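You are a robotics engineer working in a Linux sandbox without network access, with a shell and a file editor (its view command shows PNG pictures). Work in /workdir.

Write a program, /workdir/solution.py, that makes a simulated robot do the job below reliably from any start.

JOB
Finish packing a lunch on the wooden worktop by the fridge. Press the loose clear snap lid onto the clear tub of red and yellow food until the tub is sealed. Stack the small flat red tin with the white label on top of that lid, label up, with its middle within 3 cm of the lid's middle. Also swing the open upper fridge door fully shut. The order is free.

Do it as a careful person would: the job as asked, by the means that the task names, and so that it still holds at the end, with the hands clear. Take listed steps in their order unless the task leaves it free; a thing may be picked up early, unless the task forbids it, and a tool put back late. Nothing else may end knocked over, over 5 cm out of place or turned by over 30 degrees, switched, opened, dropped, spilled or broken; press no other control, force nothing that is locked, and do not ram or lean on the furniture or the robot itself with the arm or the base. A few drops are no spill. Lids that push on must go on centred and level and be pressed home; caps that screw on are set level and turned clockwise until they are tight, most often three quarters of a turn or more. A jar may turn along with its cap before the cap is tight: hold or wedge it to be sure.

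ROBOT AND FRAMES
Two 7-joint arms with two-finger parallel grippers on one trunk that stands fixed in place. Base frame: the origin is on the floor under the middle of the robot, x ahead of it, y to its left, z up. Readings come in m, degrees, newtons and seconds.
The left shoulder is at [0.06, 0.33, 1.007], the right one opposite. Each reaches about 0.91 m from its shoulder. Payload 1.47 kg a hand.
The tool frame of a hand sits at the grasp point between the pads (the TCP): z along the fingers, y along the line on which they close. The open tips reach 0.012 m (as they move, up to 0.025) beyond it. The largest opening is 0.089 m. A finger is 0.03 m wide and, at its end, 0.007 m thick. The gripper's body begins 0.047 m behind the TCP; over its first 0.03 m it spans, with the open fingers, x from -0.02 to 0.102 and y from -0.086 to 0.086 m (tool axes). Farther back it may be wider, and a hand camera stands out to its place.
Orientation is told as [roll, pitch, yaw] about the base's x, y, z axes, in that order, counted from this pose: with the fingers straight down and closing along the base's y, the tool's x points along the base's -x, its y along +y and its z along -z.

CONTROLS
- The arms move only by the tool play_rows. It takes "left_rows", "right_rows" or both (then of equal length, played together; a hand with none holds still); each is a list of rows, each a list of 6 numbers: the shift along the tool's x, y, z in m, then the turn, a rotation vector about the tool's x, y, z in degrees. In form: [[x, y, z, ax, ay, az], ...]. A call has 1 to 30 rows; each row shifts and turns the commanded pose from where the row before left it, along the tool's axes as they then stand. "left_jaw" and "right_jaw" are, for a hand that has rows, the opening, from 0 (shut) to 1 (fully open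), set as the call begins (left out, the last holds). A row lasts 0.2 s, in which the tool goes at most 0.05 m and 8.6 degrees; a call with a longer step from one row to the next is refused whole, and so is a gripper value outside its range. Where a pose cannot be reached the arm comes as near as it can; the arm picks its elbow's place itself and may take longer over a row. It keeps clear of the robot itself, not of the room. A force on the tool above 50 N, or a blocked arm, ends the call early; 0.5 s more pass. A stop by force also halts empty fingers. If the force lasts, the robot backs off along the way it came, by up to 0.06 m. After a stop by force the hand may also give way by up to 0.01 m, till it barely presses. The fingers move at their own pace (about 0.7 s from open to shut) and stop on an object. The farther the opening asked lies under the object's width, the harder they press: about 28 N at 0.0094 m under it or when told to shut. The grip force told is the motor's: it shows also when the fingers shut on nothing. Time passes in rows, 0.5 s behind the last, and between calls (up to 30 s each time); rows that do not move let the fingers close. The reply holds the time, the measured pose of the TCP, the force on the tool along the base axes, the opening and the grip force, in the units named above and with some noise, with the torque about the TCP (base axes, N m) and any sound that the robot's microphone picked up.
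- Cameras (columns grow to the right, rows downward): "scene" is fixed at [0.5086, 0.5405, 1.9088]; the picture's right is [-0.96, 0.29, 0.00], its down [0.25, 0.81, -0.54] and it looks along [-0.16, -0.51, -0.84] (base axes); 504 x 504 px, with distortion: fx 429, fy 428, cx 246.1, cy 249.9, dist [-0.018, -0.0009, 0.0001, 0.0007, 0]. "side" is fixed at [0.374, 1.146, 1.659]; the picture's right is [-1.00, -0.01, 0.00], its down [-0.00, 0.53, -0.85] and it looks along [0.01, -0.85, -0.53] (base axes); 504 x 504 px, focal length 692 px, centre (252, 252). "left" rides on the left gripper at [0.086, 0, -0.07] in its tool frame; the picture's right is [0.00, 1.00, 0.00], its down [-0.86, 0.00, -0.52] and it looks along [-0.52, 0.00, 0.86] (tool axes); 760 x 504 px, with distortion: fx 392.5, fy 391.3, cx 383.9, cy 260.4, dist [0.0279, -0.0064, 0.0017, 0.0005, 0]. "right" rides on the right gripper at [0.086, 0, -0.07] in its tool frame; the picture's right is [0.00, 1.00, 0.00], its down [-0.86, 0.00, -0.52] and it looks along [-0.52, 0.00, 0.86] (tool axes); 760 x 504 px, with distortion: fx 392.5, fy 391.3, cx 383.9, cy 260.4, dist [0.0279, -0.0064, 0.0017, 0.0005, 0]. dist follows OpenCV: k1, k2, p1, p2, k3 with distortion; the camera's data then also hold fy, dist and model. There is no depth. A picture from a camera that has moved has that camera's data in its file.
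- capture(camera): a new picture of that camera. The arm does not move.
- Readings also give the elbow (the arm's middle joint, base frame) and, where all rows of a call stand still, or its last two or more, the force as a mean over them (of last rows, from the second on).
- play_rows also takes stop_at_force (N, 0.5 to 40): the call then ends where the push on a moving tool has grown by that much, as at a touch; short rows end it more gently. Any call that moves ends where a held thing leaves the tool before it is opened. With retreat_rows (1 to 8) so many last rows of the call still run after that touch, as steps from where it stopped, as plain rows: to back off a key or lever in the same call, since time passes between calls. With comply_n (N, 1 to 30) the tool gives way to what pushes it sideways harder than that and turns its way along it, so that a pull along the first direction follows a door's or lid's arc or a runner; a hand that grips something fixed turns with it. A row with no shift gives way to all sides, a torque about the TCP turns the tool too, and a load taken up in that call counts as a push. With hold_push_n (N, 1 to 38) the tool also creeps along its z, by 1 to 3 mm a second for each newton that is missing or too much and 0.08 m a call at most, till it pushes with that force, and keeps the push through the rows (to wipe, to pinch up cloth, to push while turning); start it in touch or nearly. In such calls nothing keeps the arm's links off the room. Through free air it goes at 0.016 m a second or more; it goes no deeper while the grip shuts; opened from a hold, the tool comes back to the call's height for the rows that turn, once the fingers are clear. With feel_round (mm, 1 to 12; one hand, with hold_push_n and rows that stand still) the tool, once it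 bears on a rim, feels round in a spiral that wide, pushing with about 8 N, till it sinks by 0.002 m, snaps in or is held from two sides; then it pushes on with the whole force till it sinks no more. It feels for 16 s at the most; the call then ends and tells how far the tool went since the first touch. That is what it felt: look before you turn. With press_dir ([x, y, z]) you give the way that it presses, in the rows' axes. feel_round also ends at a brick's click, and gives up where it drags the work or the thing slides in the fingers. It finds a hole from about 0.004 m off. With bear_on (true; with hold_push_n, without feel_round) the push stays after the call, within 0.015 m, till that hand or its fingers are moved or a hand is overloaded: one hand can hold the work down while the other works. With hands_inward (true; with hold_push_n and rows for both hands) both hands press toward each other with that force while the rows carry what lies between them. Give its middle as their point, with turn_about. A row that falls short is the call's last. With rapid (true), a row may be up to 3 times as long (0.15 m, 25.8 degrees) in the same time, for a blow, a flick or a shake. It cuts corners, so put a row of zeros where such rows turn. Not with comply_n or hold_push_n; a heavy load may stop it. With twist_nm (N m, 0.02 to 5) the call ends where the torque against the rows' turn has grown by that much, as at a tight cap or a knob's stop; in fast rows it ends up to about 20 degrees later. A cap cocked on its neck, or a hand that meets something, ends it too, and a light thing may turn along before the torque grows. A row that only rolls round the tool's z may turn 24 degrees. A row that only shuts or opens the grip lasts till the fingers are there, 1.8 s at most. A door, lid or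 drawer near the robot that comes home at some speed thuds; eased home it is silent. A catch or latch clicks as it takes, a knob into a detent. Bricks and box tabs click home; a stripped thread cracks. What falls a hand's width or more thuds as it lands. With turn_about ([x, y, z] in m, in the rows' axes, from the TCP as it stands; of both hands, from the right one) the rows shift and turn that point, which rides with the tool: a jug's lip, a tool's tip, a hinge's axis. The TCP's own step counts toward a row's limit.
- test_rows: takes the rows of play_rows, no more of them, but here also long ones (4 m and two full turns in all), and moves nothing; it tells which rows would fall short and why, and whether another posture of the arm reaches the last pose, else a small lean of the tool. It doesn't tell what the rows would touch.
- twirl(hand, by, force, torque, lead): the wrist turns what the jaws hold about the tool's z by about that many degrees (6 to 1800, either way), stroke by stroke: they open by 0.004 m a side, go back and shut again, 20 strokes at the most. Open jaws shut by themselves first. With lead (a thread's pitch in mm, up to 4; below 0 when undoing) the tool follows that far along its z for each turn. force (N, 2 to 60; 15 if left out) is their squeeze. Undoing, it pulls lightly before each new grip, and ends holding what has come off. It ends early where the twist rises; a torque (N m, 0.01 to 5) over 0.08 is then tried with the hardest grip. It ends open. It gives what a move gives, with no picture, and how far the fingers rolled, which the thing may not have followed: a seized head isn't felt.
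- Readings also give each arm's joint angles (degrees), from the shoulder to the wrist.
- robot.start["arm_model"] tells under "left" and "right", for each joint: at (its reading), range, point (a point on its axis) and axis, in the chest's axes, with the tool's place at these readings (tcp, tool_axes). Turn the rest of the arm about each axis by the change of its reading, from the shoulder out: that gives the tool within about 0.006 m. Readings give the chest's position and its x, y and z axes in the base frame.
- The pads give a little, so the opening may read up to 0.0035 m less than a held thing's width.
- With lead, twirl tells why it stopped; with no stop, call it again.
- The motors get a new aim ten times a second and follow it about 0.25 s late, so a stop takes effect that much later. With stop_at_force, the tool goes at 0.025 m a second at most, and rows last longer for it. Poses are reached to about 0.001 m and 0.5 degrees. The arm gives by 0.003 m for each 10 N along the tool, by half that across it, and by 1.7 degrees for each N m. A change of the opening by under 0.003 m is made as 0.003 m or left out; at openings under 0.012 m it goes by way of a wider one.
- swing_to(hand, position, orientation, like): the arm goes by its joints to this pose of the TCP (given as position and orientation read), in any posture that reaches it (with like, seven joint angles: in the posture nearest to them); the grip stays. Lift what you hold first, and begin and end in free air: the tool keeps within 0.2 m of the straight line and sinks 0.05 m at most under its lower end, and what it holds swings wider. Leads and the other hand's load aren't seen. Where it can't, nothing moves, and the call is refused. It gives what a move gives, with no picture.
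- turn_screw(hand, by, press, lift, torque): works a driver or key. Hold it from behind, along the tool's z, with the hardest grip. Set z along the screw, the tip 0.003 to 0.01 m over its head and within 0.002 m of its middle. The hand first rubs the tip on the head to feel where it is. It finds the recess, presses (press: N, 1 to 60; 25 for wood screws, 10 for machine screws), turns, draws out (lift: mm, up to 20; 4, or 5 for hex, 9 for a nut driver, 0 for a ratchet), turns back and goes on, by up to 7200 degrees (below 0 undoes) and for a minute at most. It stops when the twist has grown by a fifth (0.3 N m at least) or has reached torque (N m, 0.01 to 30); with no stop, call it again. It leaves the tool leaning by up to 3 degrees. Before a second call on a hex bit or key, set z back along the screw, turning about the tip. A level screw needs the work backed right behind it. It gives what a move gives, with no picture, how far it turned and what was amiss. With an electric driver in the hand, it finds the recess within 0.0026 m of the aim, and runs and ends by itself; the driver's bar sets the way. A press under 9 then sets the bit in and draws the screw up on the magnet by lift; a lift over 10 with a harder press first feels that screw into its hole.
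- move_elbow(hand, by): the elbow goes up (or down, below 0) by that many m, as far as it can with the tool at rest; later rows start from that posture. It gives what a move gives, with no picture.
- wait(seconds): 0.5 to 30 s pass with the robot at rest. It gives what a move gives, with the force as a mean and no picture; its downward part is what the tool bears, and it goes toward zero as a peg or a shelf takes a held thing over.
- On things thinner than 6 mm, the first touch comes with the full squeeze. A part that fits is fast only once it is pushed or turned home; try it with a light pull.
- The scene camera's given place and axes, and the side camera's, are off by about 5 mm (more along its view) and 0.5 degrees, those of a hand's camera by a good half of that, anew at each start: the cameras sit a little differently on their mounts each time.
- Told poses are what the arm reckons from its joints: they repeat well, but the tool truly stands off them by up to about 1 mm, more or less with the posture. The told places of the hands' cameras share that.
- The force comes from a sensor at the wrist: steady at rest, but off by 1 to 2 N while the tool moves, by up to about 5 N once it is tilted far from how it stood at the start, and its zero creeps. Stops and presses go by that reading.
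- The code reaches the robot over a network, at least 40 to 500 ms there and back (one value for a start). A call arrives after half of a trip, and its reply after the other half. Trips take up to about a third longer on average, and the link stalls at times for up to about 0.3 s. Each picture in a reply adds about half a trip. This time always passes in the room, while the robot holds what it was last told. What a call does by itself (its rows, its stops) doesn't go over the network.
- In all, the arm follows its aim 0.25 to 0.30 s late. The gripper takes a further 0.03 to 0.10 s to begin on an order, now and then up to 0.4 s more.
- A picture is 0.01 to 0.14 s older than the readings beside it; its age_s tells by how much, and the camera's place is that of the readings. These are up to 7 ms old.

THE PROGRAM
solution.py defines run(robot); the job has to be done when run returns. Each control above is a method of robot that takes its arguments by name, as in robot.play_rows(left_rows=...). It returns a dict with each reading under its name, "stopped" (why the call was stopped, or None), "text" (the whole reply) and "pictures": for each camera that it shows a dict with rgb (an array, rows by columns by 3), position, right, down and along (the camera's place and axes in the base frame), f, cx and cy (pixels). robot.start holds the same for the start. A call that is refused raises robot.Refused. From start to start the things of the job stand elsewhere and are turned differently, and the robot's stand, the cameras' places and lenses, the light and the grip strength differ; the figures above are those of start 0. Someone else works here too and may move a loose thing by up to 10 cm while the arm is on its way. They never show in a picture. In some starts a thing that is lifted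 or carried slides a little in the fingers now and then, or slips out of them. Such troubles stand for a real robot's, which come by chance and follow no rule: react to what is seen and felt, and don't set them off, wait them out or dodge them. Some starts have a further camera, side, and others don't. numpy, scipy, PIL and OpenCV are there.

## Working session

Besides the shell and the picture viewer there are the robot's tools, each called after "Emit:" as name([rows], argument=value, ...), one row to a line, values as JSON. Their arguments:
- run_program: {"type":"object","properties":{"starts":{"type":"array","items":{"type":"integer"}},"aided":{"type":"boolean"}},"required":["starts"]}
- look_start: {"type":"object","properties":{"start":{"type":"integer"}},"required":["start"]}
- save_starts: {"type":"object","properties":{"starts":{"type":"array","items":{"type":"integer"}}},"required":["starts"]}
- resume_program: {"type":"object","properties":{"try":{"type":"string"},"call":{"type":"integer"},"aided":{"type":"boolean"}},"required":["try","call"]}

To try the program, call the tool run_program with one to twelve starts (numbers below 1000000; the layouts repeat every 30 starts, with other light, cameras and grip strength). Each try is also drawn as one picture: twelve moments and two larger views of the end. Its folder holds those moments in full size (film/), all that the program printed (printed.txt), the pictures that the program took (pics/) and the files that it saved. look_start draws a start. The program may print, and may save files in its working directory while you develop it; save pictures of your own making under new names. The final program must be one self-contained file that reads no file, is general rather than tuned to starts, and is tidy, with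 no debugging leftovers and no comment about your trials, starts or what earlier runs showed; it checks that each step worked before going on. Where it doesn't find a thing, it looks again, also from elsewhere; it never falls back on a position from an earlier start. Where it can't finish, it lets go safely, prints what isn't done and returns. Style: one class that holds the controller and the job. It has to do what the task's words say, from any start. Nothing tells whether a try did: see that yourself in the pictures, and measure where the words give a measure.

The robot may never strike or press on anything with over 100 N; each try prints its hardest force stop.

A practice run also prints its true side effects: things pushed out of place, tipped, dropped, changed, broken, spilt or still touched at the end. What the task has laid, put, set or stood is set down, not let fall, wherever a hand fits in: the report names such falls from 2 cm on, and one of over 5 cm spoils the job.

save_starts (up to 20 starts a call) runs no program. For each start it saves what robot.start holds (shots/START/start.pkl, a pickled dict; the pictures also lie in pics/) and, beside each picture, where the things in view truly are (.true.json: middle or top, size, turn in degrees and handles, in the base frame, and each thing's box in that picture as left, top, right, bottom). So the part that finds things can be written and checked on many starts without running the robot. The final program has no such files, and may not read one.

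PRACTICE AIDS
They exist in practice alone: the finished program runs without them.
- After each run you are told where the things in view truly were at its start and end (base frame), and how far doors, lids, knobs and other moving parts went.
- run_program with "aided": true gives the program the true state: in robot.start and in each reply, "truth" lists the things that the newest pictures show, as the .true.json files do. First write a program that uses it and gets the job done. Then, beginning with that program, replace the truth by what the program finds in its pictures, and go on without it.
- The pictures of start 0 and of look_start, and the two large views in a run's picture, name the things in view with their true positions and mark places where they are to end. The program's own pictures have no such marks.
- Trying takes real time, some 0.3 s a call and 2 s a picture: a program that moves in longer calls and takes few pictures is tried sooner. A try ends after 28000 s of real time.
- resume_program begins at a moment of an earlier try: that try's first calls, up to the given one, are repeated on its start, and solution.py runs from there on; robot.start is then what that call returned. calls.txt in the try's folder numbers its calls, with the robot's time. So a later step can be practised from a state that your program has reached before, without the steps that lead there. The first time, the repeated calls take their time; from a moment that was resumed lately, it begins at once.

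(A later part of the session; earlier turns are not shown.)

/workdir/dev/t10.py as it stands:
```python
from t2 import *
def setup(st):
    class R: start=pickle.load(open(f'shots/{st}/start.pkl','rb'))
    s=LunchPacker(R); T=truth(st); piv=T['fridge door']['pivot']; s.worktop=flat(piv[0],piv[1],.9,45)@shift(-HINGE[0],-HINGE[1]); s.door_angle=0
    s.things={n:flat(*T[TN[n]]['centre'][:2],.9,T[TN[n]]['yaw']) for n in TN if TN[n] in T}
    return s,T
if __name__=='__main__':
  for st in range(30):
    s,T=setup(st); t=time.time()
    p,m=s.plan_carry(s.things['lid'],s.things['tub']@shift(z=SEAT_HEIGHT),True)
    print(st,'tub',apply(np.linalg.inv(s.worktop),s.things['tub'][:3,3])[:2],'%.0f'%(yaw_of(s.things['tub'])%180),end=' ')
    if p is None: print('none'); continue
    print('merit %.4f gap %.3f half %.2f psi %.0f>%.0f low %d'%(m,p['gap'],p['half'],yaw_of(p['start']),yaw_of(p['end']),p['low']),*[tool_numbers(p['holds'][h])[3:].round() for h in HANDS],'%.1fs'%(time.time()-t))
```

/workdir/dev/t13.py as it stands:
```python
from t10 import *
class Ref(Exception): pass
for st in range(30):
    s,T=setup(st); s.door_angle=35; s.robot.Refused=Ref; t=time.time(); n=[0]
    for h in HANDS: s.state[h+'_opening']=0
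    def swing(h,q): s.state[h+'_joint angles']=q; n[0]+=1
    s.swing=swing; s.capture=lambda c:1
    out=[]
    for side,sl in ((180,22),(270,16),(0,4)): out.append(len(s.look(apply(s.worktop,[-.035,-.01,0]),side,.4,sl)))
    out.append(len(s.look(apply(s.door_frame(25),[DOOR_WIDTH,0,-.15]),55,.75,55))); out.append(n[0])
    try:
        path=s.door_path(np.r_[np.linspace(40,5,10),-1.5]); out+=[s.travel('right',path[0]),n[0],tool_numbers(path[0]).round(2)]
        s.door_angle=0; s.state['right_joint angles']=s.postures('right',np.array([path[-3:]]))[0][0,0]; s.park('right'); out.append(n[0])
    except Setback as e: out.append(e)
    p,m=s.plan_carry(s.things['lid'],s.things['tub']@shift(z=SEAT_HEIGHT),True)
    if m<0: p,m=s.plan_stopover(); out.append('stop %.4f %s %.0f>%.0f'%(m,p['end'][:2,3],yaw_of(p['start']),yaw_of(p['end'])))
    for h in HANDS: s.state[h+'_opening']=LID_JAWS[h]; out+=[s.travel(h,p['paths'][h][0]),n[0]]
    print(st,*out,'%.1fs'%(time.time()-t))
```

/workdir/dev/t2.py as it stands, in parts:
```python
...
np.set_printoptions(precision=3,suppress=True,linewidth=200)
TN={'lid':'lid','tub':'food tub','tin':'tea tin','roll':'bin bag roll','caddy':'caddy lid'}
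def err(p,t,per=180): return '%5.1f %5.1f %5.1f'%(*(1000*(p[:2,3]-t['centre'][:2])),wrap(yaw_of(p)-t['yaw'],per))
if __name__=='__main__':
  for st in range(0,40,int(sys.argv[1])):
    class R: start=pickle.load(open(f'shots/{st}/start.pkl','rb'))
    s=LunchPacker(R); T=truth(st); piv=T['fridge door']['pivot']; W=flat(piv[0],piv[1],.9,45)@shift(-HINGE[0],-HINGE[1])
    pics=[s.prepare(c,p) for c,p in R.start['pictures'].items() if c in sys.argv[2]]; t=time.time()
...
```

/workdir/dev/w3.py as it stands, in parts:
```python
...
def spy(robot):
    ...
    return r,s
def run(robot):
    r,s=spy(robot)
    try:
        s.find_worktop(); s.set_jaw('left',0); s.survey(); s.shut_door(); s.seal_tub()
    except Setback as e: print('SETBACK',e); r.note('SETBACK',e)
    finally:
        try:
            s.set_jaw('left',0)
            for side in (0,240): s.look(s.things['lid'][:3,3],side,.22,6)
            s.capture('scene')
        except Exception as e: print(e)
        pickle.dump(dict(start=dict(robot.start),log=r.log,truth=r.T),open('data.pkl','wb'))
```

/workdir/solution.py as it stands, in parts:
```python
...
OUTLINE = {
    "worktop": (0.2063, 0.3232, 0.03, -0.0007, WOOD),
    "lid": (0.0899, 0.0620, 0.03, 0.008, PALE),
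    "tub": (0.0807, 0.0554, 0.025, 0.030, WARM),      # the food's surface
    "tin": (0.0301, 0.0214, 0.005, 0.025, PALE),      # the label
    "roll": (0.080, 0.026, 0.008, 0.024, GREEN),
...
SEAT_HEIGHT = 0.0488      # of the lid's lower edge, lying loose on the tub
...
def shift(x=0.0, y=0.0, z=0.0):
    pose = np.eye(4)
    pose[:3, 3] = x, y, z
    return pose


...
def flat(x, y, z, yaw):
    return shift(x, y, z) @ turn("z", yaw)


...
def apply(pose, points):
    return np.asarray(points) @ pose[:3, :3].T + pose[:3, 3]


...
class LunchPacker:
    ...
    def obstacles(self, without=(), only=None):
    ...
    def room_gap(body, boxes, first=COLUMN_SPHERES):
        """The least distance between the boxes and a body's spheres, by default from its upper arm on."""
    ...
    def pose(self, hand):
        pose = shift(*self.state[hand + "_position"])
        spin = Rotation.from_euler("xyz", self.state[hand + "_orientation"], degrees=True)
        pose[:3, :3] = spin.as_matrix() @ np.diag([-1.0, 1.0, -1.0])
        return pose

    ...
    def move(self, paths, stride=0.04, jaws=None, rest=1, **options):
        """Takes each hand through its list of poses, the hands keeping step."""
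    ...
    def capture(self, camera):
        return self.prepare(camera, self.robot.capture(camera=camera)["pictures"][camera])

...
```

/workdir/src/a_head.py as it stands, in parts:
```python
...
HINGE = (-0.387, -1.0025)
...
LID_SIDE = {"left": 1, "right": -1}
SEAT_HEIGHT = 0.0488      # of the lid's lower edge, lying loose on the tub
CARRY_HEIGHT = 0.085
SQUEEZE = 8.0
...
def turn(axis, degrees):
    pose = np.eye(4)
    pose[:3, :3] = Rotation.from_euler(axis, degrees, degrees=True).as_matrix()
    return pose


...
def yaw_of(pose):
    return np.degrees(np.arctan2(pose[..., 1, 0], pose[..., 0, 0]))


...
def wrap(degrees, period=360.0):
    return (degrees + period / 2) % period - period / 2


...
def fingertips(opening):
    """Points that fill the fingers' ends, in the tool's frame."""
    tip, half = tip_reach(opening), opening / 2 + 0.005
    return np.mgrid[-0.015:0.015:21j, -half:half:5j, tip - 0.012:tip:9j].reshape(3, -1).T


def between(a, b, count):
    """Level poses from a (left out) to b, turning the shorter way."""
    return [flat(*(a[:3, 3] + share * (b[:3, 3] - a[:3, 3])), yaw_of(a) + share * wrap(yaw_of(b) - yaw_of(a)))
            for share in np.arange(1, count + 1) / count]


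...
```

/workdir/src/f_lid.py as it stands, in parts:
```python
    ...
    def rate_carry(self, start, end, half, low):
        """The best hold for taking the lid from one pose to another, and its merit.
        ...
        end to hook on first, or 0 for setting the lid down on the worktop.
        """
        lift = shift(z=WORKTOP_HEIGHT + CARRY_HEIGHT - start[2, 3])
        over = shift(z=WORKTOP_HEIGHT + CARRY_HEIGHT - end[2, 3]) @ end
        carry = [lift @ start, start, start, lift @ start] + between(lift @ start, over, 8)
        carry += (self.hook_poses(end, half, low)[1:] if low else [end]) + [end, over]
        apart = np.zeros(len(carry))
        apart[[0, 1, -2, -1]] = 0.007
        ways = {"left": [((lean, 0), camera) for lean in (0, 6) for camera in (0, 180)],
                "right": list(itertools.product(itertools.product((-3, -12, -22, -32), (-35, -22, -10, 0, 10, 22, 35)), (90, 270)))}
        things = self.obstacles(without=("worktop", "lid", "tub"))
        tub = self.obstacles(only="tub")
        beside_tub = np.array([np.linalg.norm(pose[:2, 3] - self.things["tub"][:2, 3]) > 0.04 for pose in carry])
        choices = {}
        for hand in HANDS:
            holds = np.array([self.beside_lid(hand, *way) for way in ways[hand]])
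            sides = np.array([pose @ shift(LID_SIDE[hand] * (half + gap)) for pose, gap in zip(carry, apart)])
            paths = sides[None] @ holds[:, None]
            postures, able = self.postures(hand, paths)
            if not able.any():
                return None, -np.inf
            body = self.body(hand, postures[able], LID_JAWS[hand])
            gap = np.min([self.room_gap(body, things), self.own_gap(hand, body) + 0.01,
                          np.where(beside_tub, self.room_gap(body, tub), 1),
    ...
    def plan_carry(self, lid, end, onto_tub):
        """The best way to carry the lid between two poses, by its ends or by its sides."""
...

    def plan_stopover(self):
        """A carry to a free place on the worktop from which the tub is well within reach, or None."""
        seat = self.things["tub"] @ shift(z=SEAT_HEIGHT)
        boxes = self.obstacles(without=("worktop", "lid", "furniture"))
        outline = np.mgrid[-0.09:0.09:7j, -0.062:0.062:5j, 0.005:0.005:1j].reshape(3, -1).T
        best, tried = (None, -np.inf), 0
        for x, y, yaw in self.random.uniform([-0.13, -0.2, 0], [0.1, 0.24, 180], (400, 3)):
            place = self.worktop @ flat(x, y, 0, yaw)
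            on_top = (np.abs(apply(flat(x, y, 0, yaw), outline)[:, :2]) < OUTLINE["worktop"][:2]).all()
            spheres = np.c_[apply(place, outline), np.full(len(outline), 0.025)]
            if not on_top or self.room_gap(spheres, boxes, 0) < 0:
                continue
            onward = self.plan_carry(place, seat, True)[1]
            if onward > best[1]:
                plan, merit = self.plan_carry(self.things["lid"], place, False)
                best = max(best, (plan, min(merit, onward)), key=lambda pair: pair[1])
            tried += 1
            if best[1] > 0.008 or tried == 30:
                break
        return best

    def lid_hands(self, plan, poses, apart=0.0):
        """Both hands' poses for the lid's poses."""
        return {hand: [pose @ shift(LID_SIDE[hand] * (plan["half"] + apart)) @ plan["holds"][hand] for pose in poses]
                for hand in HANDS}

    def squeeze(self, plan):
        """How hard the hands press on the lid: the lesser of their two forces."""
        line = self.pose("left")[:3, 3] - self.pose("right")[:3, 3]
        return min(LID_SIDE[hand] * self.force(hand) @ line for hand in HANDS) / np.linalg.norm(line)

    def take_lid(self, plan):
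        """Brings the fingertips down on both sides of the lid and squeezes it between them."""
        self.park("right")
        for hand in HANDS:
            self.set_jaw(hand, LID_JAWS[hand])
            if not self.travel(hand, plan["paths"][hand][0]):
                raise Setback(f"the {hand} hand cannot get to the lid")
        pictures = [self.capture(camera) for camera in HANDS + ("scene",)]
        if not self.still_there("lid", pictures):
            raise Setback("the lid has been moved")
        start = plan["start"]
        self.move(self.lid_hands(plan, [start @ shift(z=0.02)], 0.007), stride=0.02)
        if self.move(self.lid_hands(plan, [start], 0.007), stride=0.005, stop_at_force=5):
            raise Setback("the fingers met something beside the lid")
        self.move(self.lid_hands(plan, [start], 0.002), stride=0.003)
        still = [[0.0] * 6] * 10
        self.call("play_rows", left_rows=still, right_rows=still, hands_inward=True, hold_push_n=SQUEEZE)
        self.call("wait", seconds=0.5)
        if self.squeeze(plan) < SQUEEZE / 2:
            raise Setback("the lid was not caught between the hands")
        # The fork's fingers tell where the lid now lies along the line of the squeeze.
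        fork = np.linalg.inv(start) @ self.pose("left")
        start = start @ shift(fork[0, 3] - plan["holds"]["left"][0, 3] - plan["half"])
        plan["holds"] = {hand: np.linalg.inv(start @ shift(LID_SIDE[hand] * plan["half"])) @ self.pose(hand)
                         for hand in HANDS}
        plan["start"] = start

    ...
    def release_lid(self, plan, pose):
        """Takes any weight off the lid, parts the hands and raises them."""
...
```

```bash
cd /workdir; python3 - <<'E'
s=open('src/f_lid.py').read()
a=s.index('    def plan_stopover'); b=s.index('    def lid_hands')
s=s[:a]+'''    def plan_stopover(self):
        """The best carry to a free place nearby from which the tub is well within reach, and its merit."""
        lid, seat = self.things["lid"], self.things["tub"] @ shift(z=SEAT_HEIGHT)
        boxes = self.obstacles(without=("worktop", "lid"))
        outline = np.mgrid[-0.085:0.085:7j, -0.057:0.057:5j, 0.005:0.005:1j].reshape(3, -1).T
        places = [flat(*numbers) for numbers in self.random.uniform([-0.13, -0.2, 0, 0], [0.1, 0.24, 0, 180], (1000, 4))]
        places = [self.worktop @ place for place in places
                  if (np.abs(apply(place, outline)[:, :2]) < OUTLINE["worktop"][:2]).all()]
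        places = [place for place in places
                  if self.room_gap(np.c_[apply(place, outline), np.full(len(outline), 0.02)], boxes, 0) > 0]
        places.sort(key=lambda place: np.linalg.norm(place[:2, 3] - lid[:2, 3]))
        best = None, -np.inf
        for place in places[:60]:
            plan, merit = self.plan_carry(lid, place, False)
            if merit > best[1]:
                best = max(best, (plan, min(merit, self.plan_carry(place, seat, True)[1])), key=lambda pair: pair[1])
            if best[1] > 0.007:
                break
        return best

'''+s[b:]
open('src/f_lid.py','w').write(s)
E
cat src/*.py dev/w3.py > solution.py; cd dev; python3 t13.py
```

```text
0 1 1 1 1 4 True 7 [   0.4    -0.67    1.16  -36.77  -30.85 -140.  ] 10 True 11 True 12 1.5s
1 1 1 1 1 4 True 7 [   0.43   -0.71    1.16  -36.77  -30.85 -140.  ] 10 True 11 True 12 3.0s
2 1 1 1 1 4 True 7 [   0.4    -0.67    1.16  -36.77  -30.85 -140.  ] 10 True 11 True 14 1.7s
3 1 1 1 1 4 True 7 [   0.36   -0.64    1.16  -36.77  -30.85 -140.  ] 10 True 11 True 14 2.3s
4 1 1 1 1 4 True 7 [   0.36   -0.64    1.16  -36.77  -30.85 -140.  ] 10 stop 0.0056 [0.335 0.386] 45>51 True 11 True 14 23.3s
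5 1 1 1 1 4 True 7 [   0.36   -0.64    1.16  -36.77  -30.85 -140.  ] 10 stop 0.0103 [0.335 0.386] 45>51 True 11 True 14 9.0s
6 1 1 1 1 4 True 7 [   0.4    -0.67    1.16  -36.77  -30.85 -140.  ] 10 True 11 True 12 1.7s
7 1 1 1 1 4 True 7 [   0.4    -0.67    1.16  -36.77  -30.85 -140.  ] 10 True 11 True 12 1.4s
8 1 1 1 1 4 True 7 [   0.43   -0.71    1.16  -36.77  -30.85 -140.  ] 10 True 11 True 12 1.2s
9 1 1 1 1 4 True 7 [   0.4    -0.67    1.16  -36.77  -30.85 -140.  ] 10 True 11 True 12 1.4s
10 1 1 1 1 4 True 7 [   0.4    -0.67    1.16  -36.77  -30.85 -140.  ] 10 True 11 True 14 1.8s
11 1 1 1 1 4 True 7 [   0.4    -0.74    1.16  -36.77  -30.85 -140.  ] 10 True 11 True 12 1.8s
12 1 1 1 1 4 True 7 [   0.43   -0.71    1.16  -36.77  -30.85 -140.  ] 10 True 11 True 12 1.9s
13 1 1 1 1 4 True 7 [   0.4    -0.67    1.16  -36.77  -30.85 -140.  ] 10 True 11 True 14 1.8s
14 1 1 1 1 4 True 7 [   0.4    -0.74    1.16  -36.77  -30.85 -140.  ] 10 True 11 True 12 1.4s
15 1 1 1 1 4 True 7 [   0.36   -0.64    1.16  -36.77  -30.85 -140.  ] 10 True 11 True 14 1.8s
16 1 1 1 1 4 True 7 [   0.4    -0.67    1.16  -36.77  -30.85 -140.  ] 10 True 11 True 14 2.0s
17 1 1 1 1 4 True 5 [   0.4    -0.67    1.16  -36.77  -30.85 -140.  ] 8 True 9 True 10 1.3s
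18 1 1 1 1 4 True 7 [   0.4    -0.67    1.16  -36.77  -30.85 -140.  ] 10 True 11 True 14 1.8s
19 1 1 1 1 4 True 7 [   0.4    -0.67    1.16  -36.77  -30.85 -140.  ] 10 True 11 True 12 1.8s
20 1 1 1 1 4 True 7 [   0.4    -0.67    1.16  -36.77  -30.85 -140.  ] 10 True 11 True 14 2.7s
21 1 1 1 1 4 True 7 [   0.4    -0.67    1.16  -36.77  -30.85 -140.  ] 10 True 11 True 12 1.4s
22 1 1 1 1 4 True 7 [   0.4    -0.67    1.16  -36.77  -30.85 -140.  ] 10 True 11 True 14 1.6s
23 1 1 1 1 4 True 7 [   0.4    -0.74    1.16  -36.77  -30.85 -140.  ] 10 True 11 True 12 1.4s
24 1 1 1 1 4 True 7 [   0.4    -0.67    1.16  -36.77  -30.85 -140.  ] 10 True 11 True 12 1.6s
25 1 1 1 1 4 True 7 [   0.4    -0.67    1.16  -36.77  -30.85 -140.  ] 10 True 11 True 12 1.3s
26 1 1 1 1 4 True 7 [   0.4    -0.67    1.16  -36.77  -30.85 -140.  ] 10 True 11 True 12 1.4s
27 1 1 1 1 4 True 7 [   0.4    -0.74    1.16  -36.77  -30.85 -140.  ] 10 True 11 True 12 1.7s
28 1 1 1 1 4 True 7 [   0.4    -0.67    1.16  -36.77  -30.85 -140.  ] 10 True 11 True 12 1.7s
29 1 1 1 1 4 True 7 [   0.4    -0.67    1.16  -36.77  -30.85 -140.  ] 10 True 11 True 14 1.6s
```

Emit:
run_program(starts=[0,13], aided=true)

```text
start 0: the program ran to its end; ended at 143 s after 83 calls; force stops 0; side effects: none; picture: runs/019_start0/film.png
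truly, at the start (base frame, m): fridge door middle [0.669, -0.622, 1.262], turned to 35.0 degrees (shut 0.0, open 112.0); food tub middle [0.486, 0.165, 0.927], turned -132.0 degrees; tea tin middle [0.55, 0.073, 0.913], turned 70.0 degrees; lid middle [0.332, 0.332, 0.905], turned 45.0 degrees; caddy lid middle [0.732, 0.152, 0.968], turned 45.0 degrees; bin bag roll middle [0.605, 0.293, 0.922], turned 135.0 degrees
truly, at the end (base frame, m): fridge door middle [0.755, -0.471, 1.262], turned to 0.0 degrees (shut 0.0, open 112.0); food tub middle [0.482, 0.161, 0.927], turned -133.0 degrees; tea tin middle [0.55, 0.073, 0.913], turned 70.0 degrees; lid middle [0.482, 0.161, 0.953], turned 47.0 degrees; bin bag roll middle [0.605, 0.293, 0.922], turned 135.0 degrees; caddy lid middle [0.732, 0.152, 0.968], turned 45.0 degrees; tea bag caddy middle [0.732, 0.152, 0.931], turned 45.0 degrees
truly, parts that move: fridge door turns from 0 (shut) to 112 (open) degrees: 35 at the start, -0 to 35 on the way, 0 at the end; utensil unit middle drawer slides from 0 (shut) to 384 (open) mm: 0 at the start, 0 to 0 on the way, 0 at the end; minute timer knob turns from 0 (shut) to 300 (open) degrees: 0 at the start, 0 to 0 on the way, 0 at the end
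SETBACK the lid did not snap on

start 13: the program ran to its end; ended at 140 s after 76 calls; force stops 0; side effects: none; picture: runs/019_start13/film.png
truly, at the start (base frame, m): fridge door middle [0.669, -0.622, 1.262], turned to 35.0 degrees (shut 0.0, open 112.0); food tub middle [0.53, 0.133, 0.927], turned 138.0 degrees; tea tin middle [0.694, 0.085, 0.913], turned 37.0 degrees; lid middle [0.332, 0.332, 0.905], turned 45.0 degrees
truly, at the end (base frame, m): fridge door middle [0.755, -0.471, 1.262], turned to 0.0 degrees (shut 0.0, open 112.0); food tub middle [0.528, 0.131, 0.927], turned 138.0 degrees; tea tin middle [0.694, 0.085, 0.913], turned 37.0 degrees; lid middle [0.394, 0.269, 0.905], turned 18.0 degrees; bin bag roll middle [0.67, 0.358, 0.922], turned 135.0 degrees; caddy lid middle [0.797, 0.217, 0.968], turned 45.0 degrees; tea bag caddy middle [0.797, 0.217, 0.931], turned 45.0 degrees
truly, parts that move: fridge door turns from 0 (shut) to 112 (open) degrees: 35 at the start, -0 to 35 on the way, 0 at the end; tea cupboard door turns from 0 (shut) to 88 (open) degrees: 0 at the start, 0 to 0 on the way, 0 at the end; contact grill dial turns from 0 (shut) to 160 (open) degrees: 0 at the start, 0 to 0 on the way, 0 at the end
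SETBACK the lid does not sit on the tub's rim
```

```bash
cd /workdir; cut -c1-230 runs/019_start0/log.txt | sed 's/play_rows//; s/seal_tub>//; s/carry_lid>//'
```

```text
   # search worktop [0.506 0.304 0.9  ] 45.5 score 0.47
1 t4 set_jaw>move   l [0.3903, 0.0289, 1.1877] F[0.1, 0.0, 0.0] o0.0000   
2 t6 survey>look>travel>swing swing_to  l [0.4426, 0.2232, 1.1978] F[-0.1, 0.0, 0.0] o0.0000   dq 2
3 survey>look>capture left food tub [0.486, 0.165, 0.927] -132.0 t0 [0.9, 0.953] tea tin [0.55, 0.073, 0.913] 70.0 t0 [0.9, 0.926] lid [0.332, 0.332, 0.905] 45.0 t0 [0.9, 0.909]
4 t9 survey>look>travel>swing swing_to  l [0.5131, 0.2473, 1.2029] F[-0.2, 0.1, -0.2] o0.0000   dq 2
5 survey>look>capture left food tub [0.486, 0.165, 0.927] -132.0 t0 [0.9, 0.953] tea tin [0.55, 0.073, 0.913] 70.0 t0 [0.9, 0.926] lid [0.332, 0.332, 0.905] 45.0 t0 [0.9, 0.909]
6 t11 survey>look>travel>swing swing_to  l [0.4876, 0.2485, 1.2005] F[0.1, 0.0, -0.1] o0.0000   dq 0
7 t13 survey>look>travel>swing swing_to  l [0.4675, 0.2512, 1.2036] F[0.0, 0.4, -0.3] o0.0000   dq 2
8 survey>look>capture left food tub [0.486, 0.165, 0.927] -132.0 t0 [0.9, 0.953] tea tin [0.55, 0.073, 0.913] 70.0 t0 [0.9, 0.926] lid [0.332, 0.332, 0.905] 45.0 t0 [0.9, 0.909]
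   # search worktop [0.512 0.298 0.9  ] 45.5 score 0.50
   # search lid [0.335 0.331 0.9  ] 44.0 score 0.69
   # search tub [0.485 0.163 0.9  ] 48.8 score 0.76
   # search tin [0.551 0.076 0.9  ] 70.8 score 0.75
   # search roll [0.605 0.292 0.9  ] 135.4 score 0.90
   # search caddy [0.725 0.154 0.9  ] 135.1 score 0.73
   # refine lid [0.3316 0.3302 0.9   ] 45.2 c1.00 tub [0.486  0.1635 0.9   ] 47.9 c0.98 tin [0.5489 0.073  0.9   ] 70.3 c0.96 worktop [0.5161 0.2977 0.9   ] 45.4 c0.89
9 t21 shut_door>see_door>look>travel>swing swing_to  l [0.3181, 0.0095, 1.1642] F[-0.5, -0.2, -0.4] o0.0000   dq 2
10 shut_door>see_door>look>capture left food tub [0.486, 0.165, 0.927] -132.0 t0 [0.9, 0.953] tea tin [0.55, 0.073, 0.913] 70.0 t0 [0.9, 0.926] lid [0.332, 0.332, 0.905] 45.0 t0 [0.9, 0.909]
   # see_door 36.25
11 t23 shut_door>set_jaw>move   r [0.2817, -0.6635, 1.2301] F[0.2, 0.0, 0.2] o0.0000   
12 t25 shut_door>travel>swing swing_to  r [0.242, -0.6409, 1.2857] F[-0.3, -0.1, -0.6] o0.0000   dq 2
13 t26 shut_door>travel>swing swing_to  r [0.3595, -0.6756, 1.1727] F[0.4, -0.5, -0.1] o0.0000   dq 8
14 t27 shut_door>travel>swing swing_to  r [0.4054, -0.6851, 1.1608] F[0.6, -0.1, 0.1] o0.0000   dq 6
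15 t34 shut_door>move   r [0.5155, -0.3711, 1.16] F[0.6, -0.2, 0.3] o0.0000   
16 t37 shut_door>move  {'stop_at_force': 10} r [0.5416, -0.3414, 1.1605] F[-0.5, -0.6, 0.4] o0.0000 stopped in row 13 (right hand): the force on the tool changed by as much as was asked; the commanded pose now lies on the
17 t38 shut_door>move   r [0.4935, -0.4009, 1.1604] F[0.4, 0.0, 0.1] o0.0000   
18 t41 shut_door>park>travel>swing swing_to  r [0.4408, -0.4282, 1.2063] F[0.5, 0.1, -0.1] o0.0000   dq 0
19 t43 shut_door>park>travel>swing swing_to  r [0.4349, -0.3802, 1.1774] F[0.3, 0.3, 0.0] o0.0000   dq 2
20 t45 shut_door>park>travel>swing swing_to  r [0.3599, -0.3301, 1.1702] F[0.1, -0.2, 0.3] o0.0000   dq 1
21 t46 shut_door>see_door>look>travel>swing swing_to  l [0.3184, 0.0097, 1.1643] F[-0.7, -0.4, -0.4] o0.0000   dq 2
22 shut_door>see_door>look>capture left food tub [0.486, 0.165, 0.927] -132.0 t0 [0.9, 0.953] tea tin [0.55, 0.073, 0.913] 70.0 t0 [0.9, 0.926] lid [0.332, 0.332, 0.905] 45.0 t0 [0.9, 0.909]
   # see_door None
23 t48 measure>look>travel>swing swing_to  l [0.305, 0.304, 1.0337] F[0.3, 0.0, -0.3] o0.0000   dq 1
24 measure>look>capture left food tub [0.486, 0.165, 0.927] -132.0 t0 [0.9, 0.953] tea tin [0.55, 0.073, 0.913] 70.0 t0 [0.9, 0.926] lid [0.332, 0.332, 0.905] 45.0 t0 [0.9, 0.909]
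25 t51 measure>look>travel>swing swing_to  l [0.3027, 0.3333, 1.0242] F[0.1, -0.2, 0.0] o0.0000   dq 0
26 t54 measure>look>travel>swing swing_to  l [0.3214, 0.3668, 1.0339] F[-0.1, -0.4, 0.0] o0.0000   dq 0
27 measure>look>capture left food tub [0.486, 0.165, 0.927] -132.0 t0 [0.9, 0.953] tea tin [0.55, 0.073, 0.913] 70.0 t0 [0.9, 0.926] lid [0.332, 0.332, 0.905] 45.0 t0 [0.9, 0.909]
28 t56 measure>look>travel>swing swing_to  l [0.4763, 0.1987, 1.056] F[-0.3, -0.2, -0.2] o0.0000   dq 0
29 measure>look>capture left food tub [0.486, 0.165, 0.927] -132.0 t0 [0.9, 0.953] tea tin [0.55, 0.073, 0.913] 70.0 t0 [0.9, 0.926] lid [0.332, 0.332, 0.905] 45.0 t0 [0.9, 0.909]
30 t58 measure>look>travel>swing swing_to  l [0.461, 0.169, 1.0465] F[0.2, 0.1, 0.3] o0.0000   dq 1
31 t60 measure>look>travel>swing swing_to  l [0.4595, 0.1368, 1.0558] F[0.1, 0.3, -0.4] o0.0000   dq 2
32 measure>look>capture left food tub [0.486, 0.165, 0.927] -132.0 t0 [0.9, 0.953] tea tin [0.55, 0.073, 0.913] 70.0 t0 [0.9, 0.926] lid [0.332, 0.332, 0.905] 45.0 t0 [0.9, 0.909]
   # search lid [0.3316 0.3332 0.9   ] 46.1 score 0.73
   # search tub [0.486  0.1635 0.9   ] 48.8 score 0.83
   # refine lid [0.332  0.3319 0.9   ] 44.9 c1.00 tub [0.4855 0.1639 0.9   ] 47.5 c0.99
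   # plan half 0.09 psi 45>48 [0.4855 0.1639 0.9488] low 1 gap 0.016 [-0. -0.  0.] [-12.  -0. -90.]
33 t63 take_lid>park>travel>swing swing_to  r [0.36, -0.3297, 1.1702] F[0.2, 0.1, -0.1] o0.0000   dq 1
34 t66 take_lid>set_jaw>move   l [0.4594, 0.1371, 1.056] F[0.3, 0.2, -0.4] o0.0451   
35 t68 take_lid>travel>swing swing_to  l [0.4118, 0.4105, 1.0101] F[0.1, 0.0, 0.2] o0.0451   dq 0
36 t70 take_lid>travel>swing swing_to  r [0.4413, -0.1651, 1.1423] F[0.3, 0.1, 0.2] o0.0000   dq 2
37 t73 take_lid>travel>swing swing_to  r [0.4157, 0.0551, 1.089] F[0.5, 0.0, 0.4] o0.0000   dq 12
38 t75 take_lid>travel>swing swing_to  r [0.2558, 0.2566, 1.0115] F[-0.2, -0.3, 0.1] o0.0000   dq 3
39 take_lid>capture left food tub [0.486, 0.165, 0.927] -132.0 t0 [0.9, 0.953] tea tin [0.55, 0.073, 0.913] 70.0 t0 [0.9, 0.926] lid [0.332, 0.332, 0.905] 45.0 t0 [0.9, 0.909]
40 take_lid>capture right food tub [0.486, 0.165, 0.927] -132.0 t0 [0.9, 0.953] tea tin [0.55, 0.073, 0.913] 70.0 t0 [0.9, 0.926] lid [0.332, 0.332, 0.905] 45.0 t0 [0.9, 0.909]
41 take_lid>capture scene food tub [0.486, 0.165, 0.927] -132.0 t0 [0.9, 0.953] tea tin [0.55, 0.073, 0.913] 70.0 t0 [0.9, 0.926] lid [0.332, 0.332, 0.905] 45.0 t0 [0.9, 0.909]
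   # search lid [0.332  0.3319 0.9   ] 46.1 score 0.35
42 t78 take_lid>move   l [0.4113, 0.4107, 0.9448] F[-0.1, -0.2, 0.5] o0.0451 r [0.2563, 0.2567, 0.9479] F[-0.2, 0.1, 0.2] o0.0000   
43 t79 take_lid>move  {'stop_at_force': 5} l [0.4114, 0.4107, 0.9259] F[-0.1, -0.2, 0.4] o0.0451 r [0.257, 0.2566, 0.9266] F[-0.1, 0.0, 0.1] o0.0000   
44 t81 take_lid>move   l [0.4075, 0.4077, 0.925] F[0.3, 0.3, 0.6] o0.0451 r [0.2595, 0.2601, 0.9274] F[0.1, -0.2, 0.3] o0.0000   
45 t83 take_lid  {'hold_push_n': 8.0} l [0.4076, 0.4077, 0.9268] F[4.6, 6.0, 0.3] o0.0456 r [0.2591, 0.2611, 0.9273] F[-4.7, -7.1, 2.6] o0.0000   
46 t84 take_lid wait  l [0.4076, 0.4077, 0.9268] F[4.6, 5.9, 0.2] o0.0456 r [0.2591, 0.2611, 0.9273] F[-4.8, -7.1, 2.6] o0.0000   
47 t87 move  {'hold_push_n': 8.0} l [0.4074, 0.4079, 1.0118] F[5.5, 6.8, 0.3] o0.0456 r [0.2595, 0.2612, 1.0104] F[-5.0, -6.9, -0.1] o0.0000   
48 t92 move  {'hold_push_n': 8.0} l [0.5561, 0.2429, 1.0104] F[6.3, 5.9, 0.2] o0.0456 r [0.4157, 0.0887, 1.0118] F[-6.2, -6.0, 0.2] o0.0000   
49 capture left food tub [0.486, 0.165, 0.927] -132.0 t0 [0.9, 0.953] tea tin [0.55, 0.073, 0.913] 70.0 t0 [0.9, 0.926] lid [0.485, 0.164, 0.989] 48.0 t1 [0.983, 0.995]
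50 capture right food tub [0.486, 0.165, 0.927] -132.0 t0 [0.9, 0.953] tea tin [0.55, 0.073, 0.913] 70.0 t0 [0.9, 0.926] lid [0.485, 0.164, 0.989] 48.0 t1 [0.983, 0.995]
51 capture scene food tub [0.486, 0.165, 0.927] -132.0 t0 [0.9, 0.953] tea tin [0.55, 0.073, 0.913] 70.0 t0 [0.9, 0.926] lid [0.485, 0.164, 0.989] 48.0 t1 [0.983, 0.995]
52 t94 move  {'hold_push_n': 8.0} l [0.5648, 0.2505, 0.982] F[5.0, 4.8, -1.3] o0.0456 r [0.427, 0.1008, 1.0283] F[-5.3, -5.2, 1.6] o0.0000   
53 t96 move   l [0.5637, 0.2504, 0.9719] F[5.1, 4.6, -1.2] o0.0456 r [0.4257, 0.1007, 1.0164] F[-4.8, -5.1, 1.6] o0.0000   
54 t98 move   l [0.5564, 0.242, 0.9722] F[4.1, 3.9, -1.0] o0.0456 r [0.418, 0.0921, 1.0158] F[-4.0, -4.5, 1.2] o0.0000   
55 t100 move   l [0.5546, 0.2393, 0.9759] F[3.9, 4.1, -0.3] o0.0456 r [0.4132, 0.0866, 0.99] F[-3.9, -4.6, 0.5] o0.0000   
56 t103 move   l [0.554, 0.2396, 0.9769] F[3.9, 3.6, -0.1] o0.0456 r [0.4127, 0.0866, 0.9765] F[-3.7, -4.0, 0.1] o0.0000   
57 t104 release_lid>move   l [0.5582, 0.2421, 0.9755] F[0.0, -0.1, 0.1] o0.0451 r [0.4079, 0.0814, 0.9778] F[0.1, -0.2, 0.0] o0.0000   
58 t106 release_lid>move   l [0.5578, 0.2422, 1.0257] F[0.0, -0.2, 0.2] o0.0451 r [0.408, 0.0812, 1.0271] F[0.3, -0.4, 0.0] o0.0000   
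59 t109 release_lid>park>travel>swing swing_to  r [0.4512, -0.1507, 1.1103] F[0.2, -0.2, -0.1] o0.0000   dq 1
60 t111 release_lid>park>travel>swing swing_to  r [0.3598, -0.33, 1.1703] F[0.1, 0.0, 0.1] o0.0000   dq 2
61 t113 press_lid>set_jaw>move   l [0.5578, 0.2422, 1.0257] F[0.0, -0.1, 0.3] o0.0000   
62 t115 press_lid>travel>swing swing_to  l [0.4842, 0.161, 1.0233] F[0.3, 0.0, 0.1] o0.0000   dq 3
63 t116 press_lid>touch>move   l [0.4836, 0.161, 0.993] F[0.4, -0.2, 0.3] o0.0000   
64 t118 press_lid>touch>move  {'stop_at_force': 3} l [0.4839, 0.161, 0.9828] F[0.2, -0.3, 0.8] o0.0000 stopped in row 7 (left hand): the force on the tool changed by as much as was asked; the commanded pose now l
65 t119 press_lid>move   l [0.484, 0.1609, 0.9828] F[0.3, -0.5, 2.7] o0.0000   
66 t121 press_lid>move   l [0.4842, 0.1609, 0.9826] F[-0.8, 0.2, 5.9] o0.0000   
67 t122 press_lid>move   l [0.4844, 0.1609, 0.9826] F[-1.9, 0.7, 7.8] o0.0000   
68 t123 press_lid>move   l [0.4847, 0.1611, 0.9824] F[-3.4, 1.1, 10.8] o0.0000   
69 t124 press_lid>move   l [0.4846, 0.1611, 0.9824] F[-2.3, 0.9, 12.0] o0.0000   
70 t126 press_lid>move   l [0.4846, 0.1611, 0.9823] F[-3.5, 1.3, 15.2] o0.0000   
71 t127 press_lid>move   l [0.4847, 0.1611, 0.9822] F[-4.3, 1.7, 16.8] o0.0000   
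72 t128 press_lid>move   l [0.4847, 0.1611, 0.9822] F[-5.0, 2.0, 18.5] o0.0000   
73 t129 press_lid>move   l [0.4848, 0.1611, 0.9821] F[-6.4, 2.7, 21.7] o0.0000   
74 t131 press_lid>move   l [0.4848, 0.1611, 0.9821] F[-7.2, 3.0, 23.4] o0.0000   
75 t132 press_lid>move   l [0.4849, 0.161, 0.982] F[-8.6, 3.6, 26.7] o0.0000   
76 t133 press_lid>move   l [0.485, 0.161, 0.982] F[-9.3, 4.0, 28.4] o0.0000   
77 t135 press_lid>move   l [0.4844, 0.1611, 1.0149] F[-0.1, -0.2, 0.0] o0.0000   
SETBACK the lid did not snap on
78 t137 look>travel>swing swing_to  l [0.4579, 0.1348, 1.0751] F[0.2, 0.1, -0.3] o0.0000   dq 1
79 look>capture left food tub [0.482, 0.161, 0.927] -133.0 t0 [0.9, 0.953] tea tin [0.55, 0.073, 0.913] 70.0 t0 [0.9, 0.926] lid [0.482, 0.161, 0.953] 47.0 t0 [0.949, 0.958]
80 t140 look>travel>swing swing_to  l [0.4593, 0.1674, 1.0646] F[0.0, -0.1, -0.1] o0.0000   dq 0
81 t142 look>travel>swing swing_to  l [0.4736, 0.1975, 1.0747] F[0.0, -0.3, -0.2] o0.0000   dq 1
82 look>capture left food tub [0.482, 0.161, 0.927] -133.0 t0 [0.9, 0.953] tea tin [0.55, 0.073, 0.913] 70.0 t0 [0.9, 0.926] lid [0.482, 0.161, 0.953] 47.0 t0 [0.949, 0.958]
83 capture scene food tub [0.482, 0.161, 0.927] -133.0 t0 [0.9, 0.953] tea tin [0.55, 0.073, 0.913] 70.0 t0 [0.9, 0.926] lid [0.482, 0.161, 0.953] 47.0 t0 [0.949, 0.958]
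```

```bash
cd /workdir; grep -n -A60 '# plan' runs/019_start13/log.txt | cut -c1-250 | sed 's/play_rows//; s/seal_tub>//; s/carry_lid>//' | head -36
```

```text
48:   # plan half 0.062 psi 135>48 [0.53   0.1321 0.9488] low 1 gap 0.015 [-0. -0.  0.] [-32.  -0. -90.]
49-35 t68 take_lid>park>travel>swing swing_to  r [0.3599, -0.3301, 1.1697] F[0.1, -0.1, 0.0] o0.0000   dq 2
50-36 t71 take_lid>set_jaw>move   l [0.5037, 0.1058, 1.0557] F[-0.3, 0.8, 0.6] o0.0448   
51-37 t73 take_lid>travel>swing swing_to  l [0.4098, 0.3103, 1.0618] F[-0.6, 0.6, 0.5] o0.0451   dq 1
52-38 t75 take_lid>travel>swing swing_to  l [0.2732, 0.3906, 1.0107] F[0.0, 0.0, 0.2] o0.0451   dq 2
53-39 t78 take_lid>travel>swing swing_to  r [0.3951, -0.1124, 1.1358] F[0.5, 0.0, -0.2] o0.0000   dq 1
54-40 t80 take_lid>travel>swing swing_to  r [0.3839, 0.1197, 1.1309] F[0.5, 0.9, -0.3] o0.0000   dq 1
55-41 t82 take_lid>travel>swing swing_to  r [0.3928, 0.2699, 1.0114] F[0.9, 1.0, -1.7] o0.0000   dq 2
56-42 take_lid>capture left food tub [0.53, 0.133, 0.927] 138.0 t0 [0.9, 0.953] tea tin [0.694, 0.085, 0.913] 37.0 t0 [0.9, 0.926] lid [0.332, 0.332, 0.905] 45.0 t0 [0.9, 0.909]
57-43 take_lid>capture right food tub [0.53, 0.133, 0.927] 138.0 t0 [0.9, 0.953] tea tin [0.694, 0.085, 0.913] 37.0 t0 [0.9, 0.926] lid [0.332, 0.332, 0.905] 45.0 t0 [0.9, 0.909]
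58-44 take_lid>capture scene food tub [0.53, 0.133, 0.927] 138.0 t0 [0.9, 0.953] tea tin [0.694, 0.085, 0.913] 37.0 t0 [0.9, 0.926] lid [0.332, 0.332, 0.905] 45.0 t0 [0.9, 0.909]
59-   # search lid [0.332  0.3344 0.9   ] 46.1 score 0.41
60-45 t85 take_lid>move   l [0.2724, 0.3905, 0.945] F[0.0, 0.3, 0.1] o0.0451 r [0.3933, 0.271, 0.9438] F[0.7, 0.9, -1.3] o0.0000   
61-46 t87 take_lid>move  {'stop_at_force': 5} l [0.2725, 0.3912, 0.9252] F[-0.1, 0.2, 0.0] o0.0451 r [0.3932, 0.2702, 0.9257] F[0.8, 1.1, -1.3] o0.0000   
62-47 t88 take_lid>move   l [0.2761, 0.3872, 0.9252] F[-0.2, 0.3, 0.2] o0.0451 r [0.3895, 0.2736, 0.9261] F[1.0, 0.6, -1.4] o0.0000   
63-48 t91 take_lid  {'hold_push_n': 8.0} l [0.2783, 0.385, 0.925] F[-4.2, 6.2, 1.0] o0.0451 r [0.3909, 0.2742, 0.9261] F[4.7, -5.8, -0.3] o0.0000   
64-49 t92 take_lid wait  l [0.2783, 0.385, 0.925] F[-4.3, 6.0, 0.8] o0.0451 r [0.3909, 0.2742, 0.9261] F[4.9, -5.7, -0.4] o0.0000   
65-50 t94 move  {'hold_push_n': 8.0} l [0.2782, 0.3846, 1.0089] F[-4.8, 6.0, -0.1] o0.0451 r [0.3902, 0.2736, 1.0095] F[5.2, -5.0, -1.2] o0.0000   
66-51 t101 move  {'hold_push_n': 8.0} l [0.5602, 0.1426, 1.0109] F[5.0, 6.4, -0.4] o0.0451 r [0.4967, 0.1214, 1.0093] F[-3.3, -7.2, 0.8] o0.0000   
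67-52 t102 move  {'hold_push_n': 8.0} l [0.5601, 0.1428, 1.0109] F[6.4, 7.4, -0.2] o0.0451 r [0.4971, 0.1219, 1.0094] F[-4.9, -7.9, 0.3] o0.0000   
68-53 capture left food tub [0.53, 0.133, 0.927] 138.0 t0 [0.9, 0.953] tea tin [0.694, 0.085, 0.913] 37.0 t0 [0.9, 0.926] lid [0.394, 0.269, 0.905] 18.0 t0 [0.9, 0.909]
69-54 capture right food tub [0.53, 0.133, 0.927] 138.0 t0 [0.9, 0.953] tea tin [0.694, 0.085, 0.913] 37.0 t0 [0.9, 0.926] lid [0.394, 0.269, 0.905] 18.0 t0 [0.9, 0.909]
70-55 capture scene food tub [0.53, 0.133, 0.927] 138.0 t0 [0.9, 0.953] tea tin [0.694, 0.085, 0.913] 37.0 t0 [0.9, 0.926] lid [0.394, 0.269, 0.905] 18.0 t0 [0.9, 0.909]
71-56 t106 move  {'hold_push_n': 8.0} l [0.5631, 0.1726, 0.9889] F[-0.1, 0.2, -0.5] o0.0451 r [0.5124, 0.1059, 1.0108] F[0.9, -0.2, 0.3] o0.0000   
72-57 t108 move   l [0.5896, 0.1982, 0.9697] F[0.2, 0.2, -0.7] o0.0448 r [0.487, 0.0825, 1.0043] F[0.9, -0.3, 0.1] o0.0000   
73-58 t111 move   l [0.5804, 0.1893, 0.97] F[0.5, 0.1, -0.7] o0.0451 r [0.4787, 0.0737, 1.0042] F[1.1, -0.4, -0.1] o0.0000   
74-59 t113 move   l [0.5802, 0.1867, 0.973] F[0.0, 0.3, -0.2] o0.0448 r [0.4758, 0.0699, 0.9859] F[1.0, -0.7, 0.3] o0.0000   
75-60 t115 move   l [0.5792, 0.187, 0.9746] F[-0.1, 0.3, -0.1] o0.0451 r [0.4735, 0.0686, 0.9748] F[1.2, -0.9, 0.3] o0.0000   
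76-61 t117 release_lid>move   l [0.5853, 0.1931, 0.9748] F[-0.1, 0.3, 0.0] o0.0451 r [0.4676, 0.0626, 0.9752] F[1.4, -0.9, 0.4] o0.0000   
77-62 t118 release_lid>move   l [0.585, 0.1931, 1.0254] F[0.1, 0.4, 0.1] o0.0451 r [0.4681, 0.0616, 1.0252] F[1.4, -0.8, 0.2] o0.0000   
78-63 t120 release_lid>park>travel>swing swing_to  r [0.4199, -0.0088, 1.012] F[0.6, 0.1, -0.1] o0.0000   dq 6
79-64 t123 release_lid>park>travel>swing swing_to  r [0.3832, -0.2711, 1.1323] F[0.3, 0.2, -0.4] o0.0000   dq 0
80-65 t125 release_lid>park>travel>swing swing_to  r [0.3596, -0.3299, 1.17] F[0.0, 0.6, 0.2] o0.0000   dq 1
81-66 t127 press_lid>set_jaw>move   l [0.585, 0.1932, 1.0251] F[-0.2, 0.5, 0.0] o0.0000   
82-67 t128 press_lid>travel>swing swing_to  l [0.5275, 0.13, 1.0231] F[-0.4, 0.2, 0.4] o0.0000   dq 1
83-68 t129 press_lid>touch>move   l [0.5276, 0.1297, 0.9932] F[0.0, 0.2, 0.2] o0.0000   
```

```bash
cd /workdir; python3 - <<'E'
s=open('src/f_lid.py').read()
a=s.index('        ways = {"left"'); b=s.index('        things = self.obstacles')
s=s[:a]+s[b:]
s=s.replace('ways[hand]','LID_WAYS[hand]')
open('src/f_lid.py','w').write(s)
s=open('src/a_head.py').read()
s=s.replace('SEAT_HEIGHT =','''LID_WAYS = {  # the wrist's lean along and across the squeeze, and the camera's side
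    "left": list(itertools.product(((0, 0), (6, 0)), (0, 180))),
    "right": list(itertools.product(itertools.product((-3, -11, -19), (-35, -22, -10, 0, 10, 22, 35)), (90, 270))),
}
SEAT_HEIGHT =''',1).replace('opening / 2 + 0.005','opening / 2 + 0.007')
open('src/a_head.py','w').write(s)
s=open('dev/w3.py').read()
open('dev/spy.py','w').write(s[:s.index('def run(robot)')]+'''TN={'lid':'lid','tub':'food tub','tin':'tea tin','roll':'bin bag roll','caddy':'caddy lid'}
def from_truth(r,s):
    s.capture('scene'); T=r.T; piv=T['fridge door']['pivot']
    s.worktop=flat(piv[0],piv[1],.9,45)@shift(-HINGE[0],-HINGE[1]); s.door_angle=T['fridge door']['now']
    s.things={n:flat(*T[TN[n]]['centre'][:2],T[TN[n]]['foot_top_z'][0] if n=='lid' else .9,T[TN[n]]['yaw']) for n in TN if TN[n] in T}
''')
E
cat > dev/w4.py <<'E'
def run(robot):
    r,s=spy(robot); from_truth(r,s); s.still_there=lambda *a,**k:True; s.park=lambda h:None; cap=s.capture
    for way in [((-32,0),270),((-19,0),270),((-11,0),270),((-11,22),270),((-19,35),270),((-11,10),90),((-3,22),270)]:
        from_truth(r,s); lid=s.things['lid']; a=lid@turn('z',90); a=a if abs(wrap(yaw_of(a)-135))<90 else a@turn('z',180)
        LID_WAYS['right']=[way]; LID_WAYS['left']=[((0,0),0)]
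        home=flat(.345,.32,.9,130)
        plan,m=s.rate_carry(a,home,.062,0)
        if plan is None or m<-1: print(way,'no plan',m); continue
        s.capture=lambda c:None
        s.take_lid(plan); s.capture=cap; st=plan['start']; held=dict(hands_inward=True,hold_push_n=SQUEEZE); out=[]
        def chk(F):
            robot.capture(camera='scene'); cap('scene'); t=r.T['lid']; L=s.pose('left')@np.linalg.inv(shift(.062)@plan['holds']['left']); R=s.pose('right')@np.linalg.inv(shift(-.062)@plan['holds']['right'])
            out.append('%s y%.0f t%s R%s F%.0f'%((apply(np.linalg.inv(L),t['centre'])*1e3).round(0),wrap(t['yaw']-yaw_of(L)-90,180),t['tilt'],(apply(np.linalg.inv(L),R[:3,3])*1e3).round(0),s.squeeze(plan)))
        chk(st); up=shift(z=.02)@st; s.move(s.lid_hands(plan,[up]),stride=.012,**held); chk(up)
        far=shift(.02,-.0,.0)@up@turn('z',-45); s.move(s.lid_hands(plan,between(up,far,5)),stride=.015,**held); chk(far)
        s.move(s.lid_hands(plan,between(far,home@shift(z=.02),5)),stride=.015,**held); chk(up)
        s.move(s.lid_hands(plan,[home]),stride=.005); s.release_lid(plan,home)
        print(way,' | '.join(out))
E
cat src/*.py dev/spy.py dev/w4.py > solution.py
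```

```text
(no output)
```

Emit:
run_program(starts=[13], aided=true)

```text
start 13: the program ran to its end; ended at 171 s after 143 calls; force stops 0; side effects: none; picture: runs/020_start13/film.png
truly, at the start (base frame, m): fridge door middle [0.669, -0.622, 1.262], turned to 35.0 degrees (shut 0.0, open 112.0); food tub middle [0.53, 0.133, 0.927], turned 138.0 degrees; tea tin middle [0.694, 0.085, 0.913], turned 37.0 degrees; lid middle [0.332, 0.332, 0.905], turned 45.0 degrees
truly, at the end (base frame, m): fridge door middle [0.669, -0.622, 1.262], turned to 35.0 degrees (shut 0.0, open 112.0); food tub middle [0.53, 0.133, 0.927], turned 138.0 degrees; tea tin middle [0.694, 0.085, 0.913], turned 37.0 degrees; lid middle [0.343, 0.322, 0.905], turned 39.0 degrees; bin bag roll middle [0.67, 0.358, 0.922], turned 135.0 degrees; caddy lid middle [0.797, 0.217, 0.968], turned 45.0 degrees; tea bag caddy middle [0.797, 0.217, 0.931], turned 45.0 degrees
truly, parts that move: fridge door turns from 0 (shut) to 112 (open) degrees: 35 at the start, 35 to 35 on the way, 35 at the end
((-32, 0), 270) [-1. -1.  5.] y0 t0 R[0. 0. 0.] F7 | [-1. -1.  5.] y0 t0 R[-0.  1.  1.] F7 | [-1.  0.  3.] y-0 t1 R[-0.  3. -3.] F8 | [-2. -2.  6.] y1 t1 R[-0. -2.  2.] F7
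((-19, 0), 270) [-1. -1.  5.] y0 t0 R[-0.  0.  0.] F8 | [-1. -1.  4.] y0 t1 R[-0.  1. -1.] F8 | [-1.  0.  5.] y-0 t1 R[ 1.  2. -0.] F9 | [-2. -1.  6.] y1 t0 R[-0. -2.  1.] F9
((-11, 0), 270) no plan -inf
((-11, 22), 270) [-2. -1.  5.] y0 t0 R[-0.  0.  0.] F7 | [-1. -1.  4.] y1 t0 R[ 0. -0. -1.] F7 | [-1. -0.  3.] y-0 t1 R[ 0.  3. -3.] F8 | [-2. -2.  6.] y2 t1 R[-0. -5.  2.] F10
((-19, 35), 270) [-1. -1.  5.] y1 t0 R[0. 0. 0.] F8 | [-1. -1.  5.] y0 t0 R[ 0.  0. -0.] F6 | [-1.  1.  4.] y0 t1 R[ 0.  2. -1.] F8 | [-2. -1.  5.] y2 t0 R[ 0. -3.  1.] F9
((-11, 10), 90) [-1. -1.  5.] y0 t0 R[-0.  0.  0.] F7 | [-2. -1.  4.] y-0 t0 R[0. 0. 0.] F7 | [-1.  1.  3.] y-1 t2 R[ 0.  3. -3.] F9 | [-1. -2.  5.] y1 t1 R[-1. -4.  1.] F9
((-3, 22), 270) [-1. -0.  5.] y0 t0 R[-0. -0.  0.] F7 | [-0. -1.  5.] y-0 t0 R[-0. -0. -1.] F7 | [-1.  0.  3.] y-1 t1 R[-0.  3. -2.] F9 | [-1. -2.  6.] y2 t1 R[-1. -3.  2.] F9
```

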